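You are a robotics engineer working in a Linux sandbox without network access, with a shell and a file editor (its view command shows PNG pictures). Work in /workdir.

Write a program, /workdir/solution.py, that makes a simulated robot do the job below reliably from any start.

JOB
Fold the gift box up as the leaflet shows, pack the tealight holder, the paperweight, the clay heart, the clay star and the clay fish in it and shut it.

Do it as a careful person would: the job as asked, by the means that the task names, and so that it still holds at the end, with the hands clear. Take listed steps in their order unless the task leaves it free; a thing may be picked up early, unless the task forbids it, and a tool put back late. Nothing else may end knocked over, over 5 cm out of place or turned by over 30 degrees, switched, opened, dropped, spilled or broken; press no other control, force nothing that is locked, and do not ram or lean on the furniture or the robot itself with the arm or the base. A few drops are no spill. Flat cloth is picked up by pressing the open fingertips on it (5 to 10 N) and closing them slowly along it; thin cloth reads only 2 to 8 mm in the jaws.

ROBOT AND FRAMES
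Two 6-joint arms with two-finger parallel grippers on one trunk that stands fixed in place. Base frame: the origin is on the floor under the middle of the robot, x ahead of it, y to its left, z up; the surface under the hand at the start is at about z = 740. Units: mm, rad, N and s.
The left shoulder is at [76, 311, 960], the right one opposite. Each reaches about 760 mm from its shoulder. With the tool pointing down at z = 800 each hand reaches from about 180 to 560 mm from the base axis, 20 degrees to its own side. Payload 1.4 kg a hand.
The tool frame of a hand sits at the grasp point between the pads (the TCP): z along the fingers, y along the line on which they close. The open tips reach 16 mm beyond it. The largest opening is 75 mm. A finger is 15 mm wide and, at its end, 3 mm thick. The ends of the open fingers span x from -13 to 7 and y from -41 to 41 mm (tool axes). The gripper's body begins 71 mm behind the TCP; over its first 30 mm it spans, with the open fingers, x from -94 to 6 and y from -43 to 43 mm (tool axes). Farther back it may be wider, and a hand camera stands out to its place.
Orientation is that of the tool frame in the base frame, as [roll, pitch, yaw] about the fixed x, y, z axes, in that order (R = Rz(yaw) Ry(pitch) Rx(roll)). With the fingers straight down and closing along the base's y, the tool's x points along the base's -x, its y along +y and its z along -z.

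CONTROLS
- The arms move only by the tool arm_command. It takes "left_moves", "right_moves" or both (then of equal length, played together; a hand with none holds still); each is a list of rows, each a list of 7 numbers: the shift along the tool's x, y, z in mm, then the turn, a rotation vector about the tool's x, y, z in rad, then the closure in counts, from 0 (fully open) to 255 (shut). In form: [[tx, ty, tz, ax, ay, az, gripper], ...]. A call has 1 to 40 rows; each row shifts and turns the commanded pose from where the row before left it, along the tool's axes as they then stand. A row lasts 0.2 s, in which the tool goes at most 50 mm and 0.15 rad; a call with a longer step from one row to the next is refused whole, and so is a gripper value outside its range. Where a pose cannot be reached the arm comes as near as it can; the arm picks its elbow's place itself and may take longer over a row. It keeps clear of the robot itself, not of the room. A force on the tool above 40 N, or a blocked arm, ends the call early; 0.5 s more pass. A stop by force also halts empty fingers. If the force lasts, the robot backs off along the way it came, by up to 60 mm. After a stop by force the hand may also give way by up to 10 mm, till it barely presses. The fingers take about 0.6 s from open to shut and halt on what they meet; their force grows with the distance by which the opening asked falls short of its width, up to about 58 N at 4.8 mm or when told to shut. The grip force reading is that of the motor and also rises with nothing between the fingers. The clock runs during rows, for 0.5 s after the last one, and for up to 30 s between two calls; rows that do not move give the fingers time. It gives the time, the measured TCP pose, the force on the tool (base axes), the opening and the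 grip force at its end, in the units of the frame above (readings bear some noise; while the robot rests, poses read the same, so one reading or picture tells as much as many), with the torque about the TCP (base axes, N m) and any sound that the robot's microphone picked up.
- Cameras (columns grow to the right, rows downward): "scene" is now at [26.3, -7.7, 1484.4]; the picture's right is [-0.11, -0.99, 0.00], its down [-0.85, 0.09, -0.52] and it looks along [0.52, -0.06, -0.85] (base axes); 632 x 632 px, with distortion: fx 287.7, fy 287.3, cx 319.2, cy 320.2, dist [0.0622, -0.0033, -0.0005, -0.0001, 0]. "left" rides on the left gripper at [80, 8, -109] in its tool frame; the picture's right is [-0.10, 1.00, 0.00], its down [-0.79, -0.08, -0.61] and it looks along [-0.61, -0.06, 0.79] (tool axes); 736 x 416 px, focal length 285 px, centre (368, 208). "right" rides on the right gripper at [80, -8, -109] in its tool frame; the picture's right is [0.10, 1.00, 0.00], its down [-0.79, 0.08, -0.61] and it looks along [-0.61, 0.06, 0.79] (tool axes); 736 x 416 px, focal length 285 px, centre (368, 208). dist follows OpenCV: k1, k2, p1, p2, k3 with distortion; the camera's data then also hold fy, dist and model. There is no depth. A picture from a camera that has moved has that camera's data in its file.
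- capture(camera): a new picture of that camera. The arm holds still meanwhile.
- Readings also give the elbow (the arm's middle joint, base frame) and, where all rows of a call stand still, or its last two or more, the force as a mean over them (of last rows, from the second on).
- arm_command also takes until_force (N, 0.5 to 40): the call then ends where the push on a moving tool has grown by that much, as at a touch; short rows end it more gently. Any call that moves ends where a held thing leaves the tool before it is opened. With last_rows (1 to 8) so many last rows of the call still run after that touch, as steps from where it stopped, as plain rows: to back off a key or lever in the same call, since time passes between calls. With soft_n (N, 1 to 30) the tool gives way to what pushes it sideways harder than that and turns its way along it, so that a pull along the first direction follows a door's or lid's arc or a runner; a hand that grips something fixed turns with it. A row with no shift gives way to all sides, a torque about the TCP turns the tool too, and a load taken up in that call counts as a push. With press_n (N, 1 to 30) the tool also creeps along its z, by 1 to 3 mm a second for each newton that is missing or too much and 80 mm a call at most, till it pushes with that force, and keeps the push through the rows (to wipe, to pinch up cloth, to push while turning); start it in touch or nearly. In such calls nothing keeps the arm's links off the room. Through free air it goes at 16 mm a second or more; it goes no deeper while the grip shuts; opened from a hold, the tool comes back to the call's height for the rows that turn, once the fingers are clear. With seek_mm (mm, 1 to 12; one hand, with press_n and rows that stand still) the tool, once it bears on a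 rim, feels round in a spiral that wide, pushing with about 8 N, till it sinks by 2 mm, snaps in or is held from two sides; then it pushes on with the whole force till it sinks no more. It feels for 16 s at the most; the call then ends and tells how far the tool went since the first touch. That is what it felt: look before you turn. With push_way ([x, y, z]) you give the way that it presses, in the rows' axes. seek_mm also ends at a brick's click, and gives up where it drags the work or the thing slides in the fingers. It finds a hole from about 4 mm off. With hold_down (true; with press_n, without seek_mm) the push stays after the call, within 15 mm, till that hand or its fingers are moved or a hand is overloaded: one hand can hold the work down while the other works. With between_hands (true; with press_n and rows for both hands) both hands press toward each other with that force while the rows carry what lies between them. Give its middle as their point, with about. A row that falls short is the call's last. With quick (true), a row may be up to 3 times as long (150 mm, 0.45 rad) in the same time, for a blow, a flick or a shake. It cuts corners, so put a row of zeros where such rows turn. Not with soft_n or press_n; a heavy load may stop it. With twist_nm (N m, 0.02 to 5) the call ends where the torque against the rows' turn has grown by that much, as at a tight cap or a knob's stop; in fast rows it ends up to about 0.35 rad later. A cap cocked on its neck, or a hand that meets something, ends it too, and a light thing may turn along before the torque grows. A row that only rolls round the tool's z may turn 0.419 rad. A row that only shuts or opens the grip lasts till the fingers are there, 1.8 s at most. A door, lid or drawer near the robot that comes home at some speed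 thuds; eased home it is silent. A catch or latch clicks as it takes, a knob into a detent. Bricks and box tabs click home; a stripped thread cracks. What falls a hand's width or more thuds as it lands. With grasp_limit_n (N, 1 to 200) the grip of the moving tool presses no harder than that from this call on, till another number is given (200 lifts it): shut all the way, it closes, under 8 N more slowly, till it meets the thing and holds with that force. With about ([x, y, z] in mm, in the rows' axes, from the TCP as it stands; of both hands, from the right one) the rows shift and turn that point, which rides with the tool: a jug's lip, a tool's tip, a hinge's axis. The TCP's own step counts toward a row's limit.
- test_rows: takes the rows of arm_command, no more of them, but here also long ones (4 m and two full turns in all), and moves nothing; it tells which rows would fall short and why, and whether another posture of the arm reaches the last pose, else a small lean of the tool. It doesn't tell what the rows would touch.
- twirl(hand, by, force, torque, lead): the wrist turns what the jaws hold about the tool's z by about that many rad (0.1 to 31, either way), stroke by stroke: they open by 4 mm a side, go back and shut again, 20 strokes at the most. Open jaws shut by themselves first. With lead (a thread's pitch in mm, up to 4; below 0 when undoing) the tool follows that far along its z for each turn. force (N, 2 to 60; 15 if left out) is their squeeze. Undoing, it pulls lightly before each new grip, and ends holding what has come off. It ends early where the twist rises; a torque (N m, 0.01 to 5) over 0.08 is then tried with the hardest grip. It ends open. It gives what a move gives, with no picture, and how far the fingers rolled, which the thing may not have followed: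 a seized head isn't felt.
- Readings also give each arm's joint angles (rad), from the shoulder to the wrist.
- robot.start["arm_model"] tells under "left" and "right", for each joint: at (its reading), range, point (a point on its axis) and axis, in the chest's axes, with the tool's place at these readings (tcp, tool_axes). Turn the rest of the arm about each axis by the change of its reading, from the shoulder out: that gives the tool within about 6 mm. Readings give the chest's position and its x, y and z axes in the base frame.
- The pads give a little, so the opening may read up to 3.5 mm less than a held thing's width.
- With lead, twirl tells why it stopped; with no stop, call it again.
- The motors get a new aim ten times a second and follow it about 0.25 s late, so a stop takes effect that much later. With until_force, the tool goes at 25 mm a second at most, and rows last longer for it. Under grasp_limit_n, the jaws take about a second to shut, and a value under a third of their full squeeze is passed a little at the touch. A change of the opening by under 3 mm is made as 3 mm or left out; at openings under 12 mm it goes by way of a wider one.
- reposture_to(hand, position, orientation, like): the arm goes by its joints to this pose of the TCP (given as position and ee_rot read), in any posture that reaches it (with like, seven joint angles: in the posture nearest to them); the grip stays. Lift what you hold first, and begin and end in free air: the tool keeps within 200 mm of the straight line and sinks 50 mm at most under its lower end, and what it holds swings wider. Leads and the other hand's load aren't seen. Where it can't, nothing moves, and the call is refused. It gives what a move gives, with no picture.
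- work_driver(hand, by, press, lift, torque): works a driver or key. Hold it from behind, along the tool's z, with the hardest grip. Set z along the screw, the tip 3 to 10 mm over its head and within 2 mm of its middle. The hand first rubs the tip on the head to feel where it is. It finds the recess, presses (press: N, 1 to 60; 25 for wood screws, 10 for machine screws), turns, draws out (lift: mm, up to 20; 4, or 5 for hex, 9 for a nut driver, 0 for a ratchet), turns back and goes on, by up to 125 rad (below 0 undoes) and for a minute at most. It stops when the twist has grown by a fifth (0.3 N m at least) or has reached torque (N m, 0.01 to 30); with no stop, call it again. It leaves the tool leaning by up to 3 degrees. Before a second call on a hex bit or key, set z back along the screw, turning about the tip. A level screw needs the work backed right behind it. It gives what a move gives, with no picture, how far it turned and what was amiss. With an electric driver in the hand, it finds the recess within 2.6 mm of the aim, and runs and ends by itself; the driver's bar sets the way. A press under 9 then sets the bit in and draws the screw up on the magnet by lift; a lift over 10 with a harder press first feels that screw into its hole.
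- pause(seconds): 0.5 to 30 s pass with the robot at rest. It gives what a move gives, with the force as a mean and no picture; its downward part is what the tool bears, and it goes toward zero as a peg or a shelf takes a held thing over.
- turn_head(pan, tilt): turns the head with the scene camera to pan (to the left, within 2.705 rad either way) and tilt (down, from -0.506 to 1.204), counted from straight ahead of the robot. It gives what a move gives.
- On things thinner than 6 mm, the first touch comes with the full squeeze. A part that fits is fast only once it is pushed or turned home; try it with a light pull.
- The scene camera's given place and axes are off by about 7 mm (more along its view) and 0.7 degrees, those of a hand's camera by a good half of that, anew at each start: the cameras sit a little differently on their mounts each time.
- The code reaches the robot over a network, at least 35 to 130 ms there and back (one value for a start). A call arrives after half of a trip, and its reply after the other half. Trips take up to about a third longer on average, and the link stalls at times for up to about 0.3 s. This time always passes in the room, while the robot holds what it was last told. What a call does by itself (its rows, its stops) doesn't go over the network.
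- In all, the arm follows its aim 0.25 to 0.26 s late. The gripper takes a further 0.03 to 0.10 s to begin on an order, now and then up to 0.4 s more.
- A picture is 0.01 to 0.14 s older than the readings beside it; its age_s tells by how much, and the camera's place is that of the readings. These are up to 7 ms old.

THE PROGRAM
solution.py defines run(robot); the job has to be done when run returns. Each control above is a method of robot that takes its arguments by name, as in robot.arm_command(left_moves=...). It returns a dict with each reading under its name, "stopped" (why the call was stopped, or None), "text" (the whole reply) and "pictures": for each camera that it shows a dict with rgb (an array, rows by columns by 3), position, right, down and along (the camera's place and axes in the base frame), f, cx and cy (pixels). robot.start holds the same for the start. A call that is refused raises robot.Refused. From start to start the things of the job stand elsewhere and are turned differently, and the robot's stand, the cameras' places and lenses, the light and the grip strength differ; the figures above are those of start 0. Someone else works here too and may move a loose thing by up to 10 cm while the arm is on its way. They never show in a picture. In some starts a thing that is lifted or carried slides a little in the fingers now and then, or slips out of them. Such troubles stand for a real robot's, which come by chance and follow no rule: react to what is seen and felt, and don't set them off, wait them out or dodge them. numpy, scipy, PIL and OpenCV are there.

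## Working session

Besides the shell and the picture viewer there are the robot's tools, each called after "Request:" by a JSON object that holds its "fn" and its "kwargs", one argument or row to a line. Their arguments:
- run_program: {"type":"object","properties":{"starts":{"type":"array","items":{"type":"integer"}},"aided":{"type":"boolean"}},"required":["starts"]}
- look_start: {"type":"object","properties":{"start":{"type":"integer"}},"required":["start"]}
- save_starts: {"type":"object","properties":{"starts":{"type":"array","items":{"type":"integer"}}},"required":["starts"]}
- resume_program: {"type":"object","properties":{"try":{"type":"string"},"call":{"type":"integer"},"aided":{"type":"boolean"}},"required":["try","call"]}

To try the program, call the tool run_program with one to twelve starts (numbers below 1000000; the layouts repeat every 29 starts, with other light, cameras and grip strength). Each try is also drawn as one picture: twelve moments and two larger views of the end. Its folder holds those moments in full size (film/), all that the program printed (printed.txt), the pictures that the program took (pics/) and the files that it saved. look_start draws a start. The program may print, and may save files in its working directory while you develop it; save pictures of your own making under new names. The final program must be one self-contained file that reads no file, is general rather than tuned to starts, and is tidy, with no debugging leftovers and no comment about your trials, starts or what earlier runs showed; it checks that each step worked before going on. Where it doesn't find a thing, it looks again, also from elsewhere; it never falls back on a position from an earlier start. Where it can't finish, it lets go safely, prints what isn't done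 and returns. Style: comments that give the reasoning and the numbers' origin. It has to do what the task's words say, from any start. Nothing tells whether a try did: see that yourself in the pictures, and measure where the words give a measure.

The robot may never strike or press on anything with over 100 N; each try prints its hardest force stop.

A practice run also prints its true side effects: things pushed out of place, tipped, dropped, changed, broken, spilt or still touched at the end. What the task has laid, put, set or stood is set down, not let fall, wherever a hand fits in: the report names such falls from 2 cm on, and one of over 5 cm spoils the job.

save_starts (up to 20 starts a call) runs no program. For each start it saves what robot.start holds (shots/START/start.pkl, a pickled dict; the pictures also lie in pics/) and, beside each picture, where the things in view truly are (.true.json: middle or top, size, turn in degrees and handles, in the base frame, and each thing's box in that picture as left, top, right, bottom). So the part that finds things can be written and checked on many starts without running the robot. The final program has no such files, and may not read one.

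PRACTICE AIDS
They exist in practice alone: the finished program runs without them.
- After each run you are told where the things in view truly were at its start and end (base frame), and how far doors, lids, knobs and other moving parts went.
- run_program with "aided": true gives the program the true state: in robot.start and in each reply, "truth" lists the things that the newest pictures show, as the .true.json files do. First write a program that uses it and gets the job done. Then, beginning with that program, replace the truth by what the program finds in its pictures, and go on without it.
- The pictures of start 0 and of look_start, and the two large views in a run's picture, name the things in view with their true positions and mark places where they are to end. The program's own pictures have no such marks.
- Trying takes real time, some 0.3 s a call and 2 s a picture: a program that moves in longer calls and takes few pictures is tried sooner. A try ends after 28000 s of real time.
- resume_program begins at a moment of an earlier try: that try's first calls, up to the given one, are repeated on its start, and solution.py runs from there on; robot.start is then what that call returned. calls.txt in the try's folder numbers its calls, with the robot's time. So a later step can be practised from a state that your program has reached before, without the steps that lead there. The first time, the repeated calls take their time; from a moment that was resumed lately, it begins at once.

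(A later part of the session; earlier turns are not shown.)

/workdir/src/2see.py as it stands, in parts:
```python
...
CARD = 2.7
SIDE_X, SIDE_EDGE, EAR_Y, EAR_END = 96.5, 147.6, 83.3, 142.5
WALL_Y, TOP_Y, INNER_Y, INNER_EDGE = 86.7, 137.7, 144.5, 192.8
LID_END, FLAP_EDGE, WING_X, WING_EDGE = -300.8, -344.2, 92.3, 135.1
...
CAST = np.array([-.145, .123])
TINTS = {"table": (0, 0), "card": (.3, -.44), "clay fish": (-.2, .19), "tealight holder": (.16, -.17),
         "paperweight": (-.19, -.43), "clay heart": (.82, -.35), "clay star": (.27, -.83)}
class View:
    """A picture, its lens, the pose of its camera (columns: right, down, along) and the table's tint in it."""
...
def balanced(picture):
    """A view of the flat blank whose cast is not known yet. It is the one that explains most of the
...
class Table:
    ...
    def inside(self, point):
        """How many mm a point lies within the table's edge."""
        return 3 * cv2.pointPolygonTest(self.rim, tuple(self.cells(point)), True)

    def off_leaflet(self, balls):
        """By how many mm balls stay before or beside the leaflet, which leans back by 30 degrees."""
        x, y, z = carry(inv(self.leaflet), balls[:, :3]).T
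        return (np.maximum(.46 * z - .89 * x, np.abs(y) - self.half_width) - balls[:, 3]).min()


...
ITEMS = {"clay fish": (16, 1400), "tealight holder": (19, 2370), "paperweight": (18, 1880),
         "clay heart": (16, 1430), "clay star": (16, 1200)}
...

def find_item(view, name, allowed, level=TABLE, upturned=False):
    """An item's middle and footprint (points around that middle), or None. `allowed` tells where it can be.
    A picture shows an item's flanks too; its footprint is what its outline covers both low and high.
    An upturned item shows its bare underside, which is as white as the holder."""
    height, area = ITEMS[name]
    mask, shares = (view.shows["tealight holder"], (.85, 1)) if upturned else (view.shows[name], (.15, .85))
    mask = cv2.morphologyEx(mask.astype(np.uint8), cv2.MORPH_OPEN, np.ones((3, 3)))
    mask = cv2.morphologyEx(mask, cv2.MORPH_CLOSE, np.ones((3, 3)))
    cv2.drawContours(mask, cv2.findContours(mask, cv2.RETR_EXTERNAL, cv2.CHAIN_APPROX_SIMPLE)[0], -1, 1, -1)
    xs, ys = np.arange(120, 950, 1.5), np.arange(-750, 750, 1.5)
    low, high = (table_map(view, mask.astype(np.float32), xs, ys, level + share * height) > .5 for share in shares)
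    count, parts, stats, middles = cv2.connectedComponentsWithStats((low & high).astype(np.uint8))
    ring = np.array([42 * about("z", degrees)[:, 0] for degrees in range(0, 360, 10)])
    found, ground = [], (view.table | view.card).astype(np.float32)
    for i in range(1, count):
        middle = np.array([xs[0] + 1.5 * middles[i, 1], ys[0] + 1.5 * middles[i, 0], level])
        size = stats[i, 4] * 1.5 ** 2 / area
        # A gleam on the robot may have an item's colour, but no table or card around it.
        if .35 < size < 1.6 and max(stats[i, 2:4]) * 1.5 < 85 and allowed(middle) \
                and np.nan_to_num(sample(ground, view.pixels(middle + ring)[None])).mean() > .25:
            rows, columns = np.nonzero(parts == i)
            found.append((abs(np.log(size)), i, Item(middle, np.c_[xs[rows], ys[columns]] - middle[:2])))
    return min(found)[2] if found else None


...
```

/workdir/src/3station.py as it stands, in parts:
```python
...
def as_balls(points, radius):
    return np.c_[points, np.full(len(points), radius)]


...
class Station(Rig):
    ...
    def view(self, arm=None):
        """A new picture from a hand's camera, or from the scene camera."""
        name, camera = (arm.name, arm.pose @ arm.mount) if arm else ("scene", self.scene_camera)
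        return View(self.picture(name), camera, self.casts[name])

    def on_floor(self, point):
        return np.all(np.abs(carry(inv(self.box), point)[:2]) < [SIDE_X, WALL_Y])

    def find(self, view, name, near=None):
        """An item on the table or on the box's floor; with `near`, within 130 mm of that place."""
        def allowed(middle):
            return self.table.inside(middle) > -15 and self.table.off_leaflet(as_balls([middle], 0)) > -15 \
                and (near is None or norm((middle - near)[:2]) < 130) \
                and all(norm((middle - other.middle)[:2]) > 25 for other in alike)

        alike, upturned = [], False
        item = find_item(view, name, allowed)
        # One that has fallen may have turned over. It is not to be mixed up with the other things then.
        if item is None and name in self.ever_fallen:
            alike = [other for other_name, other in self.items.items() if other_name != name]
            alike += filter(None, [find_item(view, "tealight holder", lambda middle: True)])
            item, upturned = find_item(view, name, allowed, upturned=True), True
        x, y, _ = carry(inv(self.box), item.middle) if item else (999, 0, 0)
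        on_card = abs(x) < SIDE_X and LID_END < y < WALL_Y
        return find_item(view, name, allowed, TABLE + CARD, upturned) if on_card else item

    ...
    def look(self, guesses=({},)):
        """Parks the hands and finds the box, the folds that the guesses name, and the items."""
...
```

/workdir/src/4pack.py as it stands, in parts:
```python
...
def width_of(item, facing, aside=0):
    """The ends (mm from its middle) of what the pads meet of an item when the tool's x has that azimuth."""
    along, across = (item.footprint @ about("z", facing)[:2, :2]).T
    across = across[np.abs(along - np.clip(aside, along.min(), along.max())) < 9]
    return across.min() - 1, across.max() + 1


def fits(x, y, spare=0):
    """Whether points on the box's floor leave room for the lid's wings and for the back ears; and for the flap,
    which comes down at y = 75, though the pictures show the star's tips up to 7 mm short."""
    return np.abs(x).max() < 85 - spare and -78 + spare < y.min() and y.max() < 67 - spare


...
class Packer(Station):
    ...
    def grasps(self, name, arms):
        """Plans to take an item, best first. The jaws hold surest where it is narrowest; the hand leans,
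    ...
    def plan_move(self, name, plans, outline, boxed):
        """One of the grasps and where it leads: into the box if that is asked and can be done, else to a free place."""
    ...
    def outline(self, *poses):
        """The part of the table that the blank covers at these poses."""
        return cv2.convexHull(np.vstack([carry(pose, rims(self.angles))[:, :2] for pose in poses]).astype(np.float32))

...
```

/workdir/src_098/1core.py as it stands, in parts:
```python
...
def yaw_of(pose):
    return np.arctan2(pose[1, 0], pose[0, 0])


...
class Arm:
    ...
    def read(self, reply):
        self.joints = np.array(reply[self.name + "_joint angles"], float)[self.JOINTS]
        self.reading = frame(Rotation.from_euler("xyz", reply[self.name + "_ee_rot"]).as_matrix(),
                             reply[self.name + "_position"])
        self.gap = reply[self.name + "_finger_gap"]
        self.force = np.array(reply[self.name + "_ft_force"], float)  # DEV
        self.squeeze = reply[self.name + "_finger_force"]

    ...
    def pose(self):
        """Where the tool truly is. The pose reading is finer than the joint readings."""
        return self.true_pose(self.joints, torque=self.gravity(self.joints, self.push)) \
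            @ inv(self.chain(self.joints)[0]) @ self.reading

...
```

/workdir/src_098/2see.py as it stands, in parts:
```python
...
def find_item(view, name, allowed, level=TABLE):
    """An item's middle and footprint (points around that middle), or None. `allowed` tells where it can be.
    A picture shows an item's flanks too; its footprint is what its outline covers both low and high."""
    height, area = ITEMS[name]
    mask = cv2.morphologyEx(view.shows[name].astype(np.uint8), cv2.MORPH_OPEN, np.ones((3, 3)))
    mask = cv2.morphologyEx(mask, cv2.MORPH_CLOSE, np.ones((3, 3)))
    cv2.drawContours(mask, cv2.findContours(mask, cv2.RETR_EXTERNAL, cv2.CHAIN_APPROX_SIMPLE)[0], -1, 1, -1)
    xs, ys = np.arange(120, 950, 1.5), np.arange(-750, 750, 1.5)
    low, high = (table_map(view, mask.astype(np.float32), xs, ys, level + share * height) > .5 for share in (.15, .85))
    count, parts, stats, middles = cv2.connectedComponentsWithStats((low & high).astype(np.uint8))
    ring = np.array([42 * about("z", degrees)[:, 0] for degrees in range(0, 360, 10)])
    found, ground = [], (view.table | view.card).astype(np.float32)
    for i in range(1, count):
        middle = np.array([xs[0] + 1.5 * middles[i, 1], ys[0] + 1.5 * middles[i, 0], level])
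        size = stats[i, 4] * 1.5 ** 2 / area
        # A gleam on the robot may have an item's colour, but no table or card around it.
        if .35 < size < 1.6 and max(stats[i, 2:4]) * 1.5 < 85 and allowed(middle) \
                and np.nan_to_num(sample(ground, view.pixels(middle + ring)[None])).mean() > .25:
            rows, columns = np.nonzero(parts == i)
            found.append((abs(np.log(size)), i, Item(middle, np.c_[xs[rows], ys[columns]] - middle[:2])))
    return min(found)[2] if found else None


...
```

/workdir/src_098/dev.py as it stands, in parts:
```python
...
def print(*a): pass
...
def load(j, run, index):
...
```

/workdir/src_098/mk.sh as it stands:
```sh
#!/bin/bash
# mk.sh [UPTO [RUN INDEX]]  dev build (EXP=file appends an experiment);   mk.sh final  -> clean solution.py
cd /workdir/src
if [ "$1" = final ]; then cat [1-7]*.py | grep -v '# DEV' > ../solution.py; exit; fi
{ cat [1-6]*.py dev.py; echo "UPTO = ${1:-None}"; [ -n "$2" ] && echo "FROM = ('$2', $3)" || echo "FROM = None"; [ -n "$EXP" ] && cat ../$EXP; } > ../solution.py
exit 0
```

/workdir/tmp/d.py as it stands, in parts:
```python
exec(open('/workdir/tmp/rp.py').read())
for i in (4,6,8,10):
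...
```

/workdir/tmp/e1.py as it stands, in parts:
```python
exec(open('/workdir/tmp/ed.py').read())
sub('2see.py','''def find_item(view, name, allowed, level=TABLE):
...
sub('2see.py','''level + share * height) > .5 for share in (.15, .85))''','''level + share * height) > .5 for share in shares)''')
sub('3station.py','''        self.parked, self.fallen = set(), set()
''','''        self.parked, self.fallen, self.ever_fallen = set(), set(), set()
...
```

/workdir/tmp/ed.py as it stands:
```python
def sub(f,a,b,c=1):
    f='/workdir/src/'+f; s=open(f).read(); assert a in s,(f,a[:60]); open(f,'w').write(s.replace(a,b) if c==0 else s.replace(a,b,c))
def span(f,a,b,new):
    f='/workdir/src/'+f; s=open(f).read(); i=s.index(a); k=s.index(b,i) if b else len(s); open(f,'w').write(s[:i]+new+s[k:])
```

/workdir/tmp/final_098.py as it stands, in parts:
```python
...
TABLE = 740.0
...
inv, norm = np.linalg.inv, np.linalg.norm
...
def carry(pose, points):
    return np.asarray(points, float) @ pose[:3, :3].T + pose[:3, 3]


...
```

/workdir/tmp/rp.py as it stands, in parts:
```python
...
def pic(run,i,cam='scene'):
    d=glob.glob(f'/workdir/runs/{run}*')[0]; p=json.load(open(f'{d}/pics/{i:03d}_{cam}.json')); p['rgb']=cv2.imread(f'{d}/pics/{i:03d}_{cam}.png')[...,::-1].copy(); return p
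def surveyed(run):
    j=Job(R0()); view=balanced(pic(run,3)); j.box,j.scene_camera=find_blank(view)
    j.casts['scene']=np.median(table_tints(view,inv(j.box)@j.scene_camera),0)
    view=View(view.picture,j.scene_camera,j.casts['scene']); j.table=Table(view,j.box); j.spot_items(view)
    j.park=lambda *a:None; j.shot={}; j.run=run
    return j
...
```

View /workdir/runs/098_start714/pics/523_left.png

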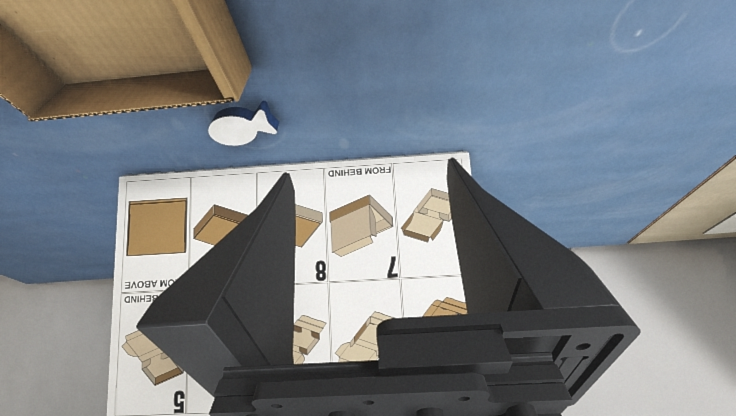

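```bash
cd /workdir && cat > tmp/e2.py <<'EOF'
exec(open('/workdir/tmp/ed.py').read())
sub('3station.py','''            alike += filter(None, [find_item(view, "tealight holder", lambda middle: True)])
''','')
EOF
python3 tmp/e2.py; ls runs/098_start714/; cat > tmp/t714.py <<'EOF'
exec(open('/workdir/tmp/rp.py').read())
j=surveyed('098_start714')
print(j.box[:3,3], np.degrees(yaw_of(j.box)), {k:v.middle.round() for k,v in j.items.items()})
for n in PANELS:
    if 'side' in n or 'ear' in n or n in('front','top','inner'): j.angles[n]=88
for n in PANELS:
    if 'back ear' in n: j.angles[n]=70
    if 'wing' in n: j.angles[n]=45
j.angles['flap']=30
for _ in range(2): look(j,498)
print(j.box[:3,3], np.degrees(yaw_of(j.box)), j.misfit, {k:v.middle.round() for k,v in j.items.items()})
j.ever_fallen.add('clay fish')
look(j,498)
print({k:(v.middle.round(),round(len(v.footprint)*2.25/ITEMS[k][1],2)) for k,v in j.items.items()})
p=pic(j.run,523,'left'); v=balanced(p)
it=j.find(View(p,None,j.casts['scene']),'clay fish'); print(it and (it.middle,len(it.footprint)*2.25/1400))
plans=j.grasps('clay fish',j.arms.values())
print(len(plans),[(p.arm.name,round(p.margin),round(p.score),round(p.parts[1]),p.parts[0].pose[:3,2].round(2)) for p in plans[:5]])
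if plans:
    plan,aim=j.plan_move('clay fish',plans,j.outline(j.box),True); print(aim.pose[:3,3], j.on_floor(aim.pose[:3,3]))
EOF
time python3 tmp/t714.py
```

```text
calls.txt
film
film.png
pics
printed.txt
solution.py
[420.4  92.4 740. ] 1.6143082865386404 {'clay fish': array([564., 322., 740.]), 'tealight holder': array([ 321., -421.,  740.]), 'paperweight': array([ 541., -305.,  740.]), 'clay heart': array([398., 486., 740.]), 'clay star': array([301., 341., 740.])}
 look 498 box [398.9  15.6] 0.6  fit 0.029 no: fish
 look 498 box [398.9  15.6] 0.5  fit 0.029 no: fish
[398.9  15.6 740. ] 0.5475234672342407 0.028607891098585556 {'tealight holder': array([ 321., -421.,  740.]), 'paperweight': array([ 404., -408.,  740.]), 'clay heart': array([398., 486., 740.]), 'clay star': array([301., 341., 740.])}
 look 498 box [398.8  15.6] 0.6  fit 0.029 
{'clay fish': (array([548.,  69., 740.]), 1.58), 'tealight holder': (array([ 321., -421.,  740.]), 1.09), 'paperweight': (array([ 404., -408.,  740.]), 0.72), 'clay heart': (array([398., 486., 740.]), 0.85), 'clay star': (array([301., 341., 740.]), 0.77)}
(array([559.4,  48.6, 740. ]), 1.5525)
8 [('left', 4, 0, 43, array([-0. , -0.3, -1. ])), ('left', 4, -1, 43, array([ 0.1, -0.3, -0.9])), ('left', 5, -1, 46, array([ 0.2, -0.2, -0.9])), ('left', 4, -1, 43, array([ 0.1, -0.3, -0.9])), ('left', 3, -1, 42, array([ 0. , -0.3, -0.9]))]
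[396.3 -14.8 761.6] True
real	0m8.247s
user	0m7.761s
sys	0m0.711s
```

```bash
cd /workdir && python3 - <<'EOF'
import json,glob
f=sorted(glob.glob('shots/*/pics/*scene.true.json')+glob.glob('shots/*/*scene.true.json'))[0]
print(f)
d=json.load(open(f))
print(json.dumps(d)[:1800])
EOF
cat >> tmp/t714.py <<'EOF'
for nm,it in (('scene',j.items['clay fish']),('hand',it)):
    w=[(round(np.subtract(*width_of(it,f)[::-1])),f) for f in range(0,180,6)]; print(nm,min(w),max(w))
j2=surveyed('098_start714'); it=j2.items['clay fish']; w=[(round(np.subtract(*width_of(it,f)[::-1])),f) for f in range(0,180,6)]; print(len(it.footprint)*2.25/1400,min(w),max(w))
p=pic(j.run,487,'left'); it=j.find(View(p,None,j.casts['scene']),'clay fish');w=[(round(np.subtract(*width_of(it,f)[::-1])),f) for f in range(0,180,6)]; print(it.middle,len(it.footprint)*2.25/1400,min(w),max(w))
EOF
python3 tmp/t714.py | tail -4
```

```text
shots/0/pics/000_scene.true.json
{"time_s": 0.0, "things": [{"name": "gift box", "centre": [453.0, 62.0, 741.0], "size": [193.0, 173.0, 3.0], "yaw": 161.0, "tilt": 0, "foot_top_z": [740.0, 743.0], "box": [239, 301, 315, 369]}, {"name": "tealight holder", "centre": [493.0, -417.0, 749.0], "size": [55.0, 55.0, 19.0], "yaw": -13.0, "tilt": 0, "foot_top_z": [740.0, 759.0], "box": [424, 295, 444, 313]}, {"name": "gift box inside", "top": [452.0, 61.0, 743.0], "size": [166.0, 136.0], "yaw": 161.0}, {"name": "paperweight", "centre": [516.0, -304.0, 749.0], "size": [49.0, 49.0, 18.0], "yaw": 109.0, "tilt": 0, "foot_top_z": [740.0, 758.0], "box": [389, 295, 403, 309]}, {"name": "clay heart", "centre": [504.0, 336.0, 748.0], "size": [51.0, 43.0, 16.0], "yaw": 65.0, "tilt": 0, "foot_top_z": [740.0, 756.0], "box": [172, 319, 191, 335]}, {"name": "clay star", "centre": [642.0, 40.0, 748.0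], "size": [52.0, 50.0, 16.0], "yaw": 112.0, "tilt": 0, "foot_top_z": [740.0, 756.0], "box": [274, 272, 291, 287]}, {"name": "clay fish", "centre": [680.0, 167.0, 748.0], "size": [67.0, 33.0, 16.0], "yaw": -72.0, "tilt": 0, "foot_top_z": [740.0, 756.0], "box": [233, 268, 255, 282]}, {"name": "gift box right lid wing", "centre": [275.0, -112.0, 741.0], "handles": [[257.0, -118.0, 741.0]], "moves": "turns", "axis": [0.32, 0.95, 0.0], "pivot": [295.0, -115.0, 741.0], "now": 0.0, "shut_open": [90.0, 0.0], "box": [320, 371, 376, 397]}, {"name": "gift box lid", "centre": [382.0, -145.0, 741.0], "moves": "turns", "axis": [-0.95, 0.32, 0.0], "pivot": [408.0, -68.0, 741.0], "now": 0.0, "shut_open": [90.0, 0.0], "box": [318, 316, 383, 384]}, {"name": "gift box right back ear", "centre": [301.0, -4.0, 741.0], "handles": [[298.0, -26.0, 741.0]], "moves": "turns", "axis": [-0.95, 0.32, 0.0], "pivot": [310.0, 23.0, 741.0], "now": 0.0, "shut_open
scene (41, 90) (74, 30)
hand (41, 90) (79, 24)
1.2230357142857142 (35, 90) (68, 36)
[561.  331.2 740. ] 1.5075 (40, 102) (76, 6)
```

```bash
cd /workdir && cat > tmp/e3.py <<'EOF'
exec(open('/workdir/tmp/ed.py').read())
sub('2see.py','''    A picture shows an item's flanks too; its footprint is what its outline covers both low and high.
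    An upturned item shows its bare underside, which is as white as the holder."""
    height, area = ITEMS[name]
    mask, shares = (view.shows["tealight holder"], (.85, 1)) if upturned else (view.shows[name], (.15, .85))
    mask = cv2.morphologyEx(mask.astype(np.uint8), cv2.MORPH_OPEN, np.ones((3, 3)))
''','''    A picture shows an item's flanks too; its footprint is what its outline covers both low and high."""
    height, area = ITEMS[name]
    mask, shares = view.shows[name].astype(np.uint8), (.15, .85)
    if upturned:
        # The bare underside is as white as the holder, and so bright that it blurs out by a pixel.
        mask, shares = cv2.erode(view.shows["tealight holder"].astype(np.uint8), np.ones((3, 3))), (.95, 1)
    mask = cv2.morphologyEx(mask, cv2.MORPH_OPEN, np.ones((3, 3)))
''')
EOF
python3 tmp/e3.py; python3 tmp/t714.py | tail -9; grep -n "def find(" -A 22 src/3station.py
```

```text
 look 498 box [398.8  15.6] 0.6  fit 0.029 
{'clay fish': (array([549.,  67., 740.]), 0.86), 'tealight holder': (array([ 321., -421.,  740.]), 1.09), 'paperweight': (array([ 404., -408.,  740.]), 0.72), 'clay heart': (array([398., 486., 740.]), 0.85), 'clay star': (array([301., 341., 740.]), 0.77)}
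(array([558.7,  48.5, 740. ]), 1.38375)
9 [('left', 9, 5, 34, array([ 0.2, -0.2, -0.9])), ('left', 13, 4, 41, array([ 0.2, -0.2, -0.9])), ('left', 9, 4, 34, array([-0. , -0.3, -1. ])), ('left', 7, 3, 32, array([ 0.1, -0.3, -0.9])), ('left', 6, 2, 33, array([ 0.1, -0.3, -0.9]))]
[395.2 -15.7 761.6] True
scene (32, 90) (59, 30)
hand (38, 90) (77, 24)
1.2230357142857142 (35, 90) (68, 36)
[561.  331.2 740. ] 1.5075 (40, 102) (76, 6)
204:    def find(self, view, name, near=None):
205-        """An item on the table or on the box's floor; with `near`, within 130 mm of that place."""
206-        def allowed(middle):
207-            return self.table.inside(middle) > -15 and self.table.off_leaflet(as_balls([middle], 0)) > -15 \
208-                and (near is None or norm((middle - near)[:2]) < 130) \
209-                and all(norm((middle - other.middle)[:2]) > 25 for other in alike)
210-
211-        alike, upturned = [], False
212-        item = find_item(view, name, allowed)
213-        # One that has fallen may have turned over. It is not to be mixed up with the other things then.
214-        if item is None and name in self.ever_fallen:
215-            alike = [other for other_name, other in self.items.items() if other_name != name]
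216-            item, upturned = find_item(view, name, allowed, upturned=True), True
217-        x, y, _ = carry(inv(self.box), item.middle) if item else (999, 0, 0)
218-        on_card = abs(x) < SIDE_X and LID_END < y < WALL_Y
219-        return find_item(view, name, allowed, TABLE + CARD, upturned) if on_card else item
220-
221-    def spot_items(self, view):
222-        self.items = {name: item for name in ITEMS if (item := self.find(view, name))}
223-
224-    def look(self, guesses=({},)):
225-        """Parks the hands and finds the box, the folds that the guesses name, and the items."""
226-        self.park()
```

```bash
cd /workdir && cat > tmp/e4.py <<'EOF'
exec(open('/workdir/tmp/ed.py').read())
span('3station.py','    def find(self, view, name, near=None):','    def spot_items','''    def find(self, view, name, near=None, upturned=False):
        """An item on the table or on the box's floor; with `near`, within 130 mm of that place.
        One that has fallen may have turned over; all are white then, so the others' places are ruled out."""
        taken = [item.middle for other, item in self.items.items() if upturned and other != name]

        def allowed(middle):
            return self.table.inside(middle) > -15 and self.table.off_leaflet(as_balls([middle], 0)) > -15 \\
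                and (near is None or norm((middle - near)[:2]) < 130) \\
                and all(norm((middle - place)[:2]) > 33 for place in taken)

        item = find_item(view, name, allowed, TABLE, upturned)
        if item is None:
            return self.find(view, name, near, True) if name in self.ever_fallen and not upturned else None
        x, y, _ = carry(inv(self.box), item.middle)
        on_card = abs(x) < SIDE_X and LID_END < y < WALL_Y
        return find_item(view, name, allowed, TABLE + CARD, upturned) if on_card else item

''')
sub('2see.py','def find_item(view, name, allowed, level=TABLE, upturned=False):','def find_item(view, name, allowed, level, upturned):')
EOF
python3 tmp/e4.py; grep -n "find_item(" src/*.py; python3 tmp/t714.py | tail -9
src/mk.sh final; python3 -c "import ast;ast.parse(open('solution.py').read())"; awk 'length>120' solution.py; grep -nE '[^.]log\(|note\(|seen\(|keep\(|DEV|open\(|pickle|truth' solution.py; wc -l solution.py; diff tmp/final_098.py solution.py; cp solution.py tmp/final_100.py
```

```text
src/2see.py:382:def find_item(view, name, allowed, level, upturned):
src/3station.py:214:        item = find_item(view, name, allowed, TABLE, upturned)
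src/3station.py:219:        return find_item(view, name, allowed, TABLE + CARD, upturned) if on_card else item
 look 498 box [398.8  15.6] 0.6  fit 0.029 
{'clay fish': (array([549.,  67., 740.]), 0.86), 'tealight holder': (array([ 321., -421.,  740.]), 1.09), 'paperweight': (array([ 404., -408.,  740.]), 0.72), 'clay heart': (array([398., 486., 740.]), 0.85), 'clay star': (array([301., 341., 740.]), 0.77)}
(array([558.7,  48.5, 740. ]), 1.38375)
9 [('left', 9, 5, 34, array([ 0.2, -0.2, -0.9])), ('left', 13, 4, 41, array([ 0.2, -0.2, -0.9])), ('left', 9, 4, 34, array([-0. , -0.3, -1. ])), ('left', 7, 3, 32, array([ 0.1, -0.3, -0.9])), ('left', 6, 2, 33, array([ 0.1, -0.3, -0.9]))]
[395.2 -15.7 761.6] True
scene (32, 90) (59, 30)
hand (38, 90) (77, 24)
1.2230357142857142 (35, 90) (68, 36)
[561.  331.2 740. ] 1.5075 (40, 102) (76, 6)
2194 solution.py
751c751
< def find_item(view, name, allowed, level=TABLE):
---
> def find_item(view, name, allowed, level, upturned):
755c755,759
<     mask = cv2.morphologyEx(view.shows[name].astype(np.uint8), cv2.MORPH_OPEN, np.ones((3, 3)))
---
>     mask, shares = view.shows[name].astype(np.uint8), (.15, .85)
>     if upturned:
>         # The bare underside is as white as the holder, and so bright that it blurs out by a pixel.
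>         mask, shares = cv2.erode(view.shows["tealight holder"].astype(np.uint8), np.ones((3, 3))), (.95, 1)
>     mask = cv2.morphologyEx(mask, cv2.MORPH_OPEN, np.ones((3, 3)))
759c763
<     low, high = (table_map(view, mask.astype(np.float32), xs, ys, level + share * height) > .5 for share in (.15, .85))
---
>     low, high = (table_map(view, mask.astype(np.float32), xs, ys, level + share * height) > .5 for share in shares)
924c928
<         self.parked, self.fallen = set(), set()
---
>         self.parked, self.fallen, self.ever_fallen = set(), set(), set()
1095,1096c1099,1103
<     def find(self, view, name, near=None):
<         """An item on the table or on the box's floor; with `near`, within 130 mm of that place."""
---
>     def find(self, view, name, near=None, upturned=False):
>         """An item on the table or on the box's floor; with `near`, within 130 mm of that place.
>         One that has fallen may have turned over; all are white then, so the others' places are ruled out."""
>         taken = [item.middle for other, item in self.items.items() if upturned and other != name]
> 
1099c1106,1107
<                 and (near is None or norm((middle - near)[:2]) < 130)
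---
>                 and (near is None or norm((middle - near)[:2]) < 130) \
>                 and all(norm((middle - place)[:2]) > 33 for place in taken)
1101,1103c1109,1114
<         item = find_item(view, name, allowed)
<         x, y, _ = carry(inv(self.box), item.middle) if item else (999, 0, 0)
<         return find_item(view, name, allowed, TABLE + CARD) if abs(x) < SIDE_X and LID_END < y < WALL_Y else item
---
>         item = find_item(view, name, allowed, TABLE, upturned)
>         if item is None:
>             return self.find(view, name, near, True) if name in self.ever_fallen and not upturned else None
>         x, y, _ = carry(inv(self.box), item.middle)
>         on_card = abs(x) < SIDE_X and LID_END < y < WALL_Y
>         return find_item(view, name, allowed, TABLE + CARD, upturned) if on_card else item
1379a1391
>                 self.ever_fallen.add(name)
```

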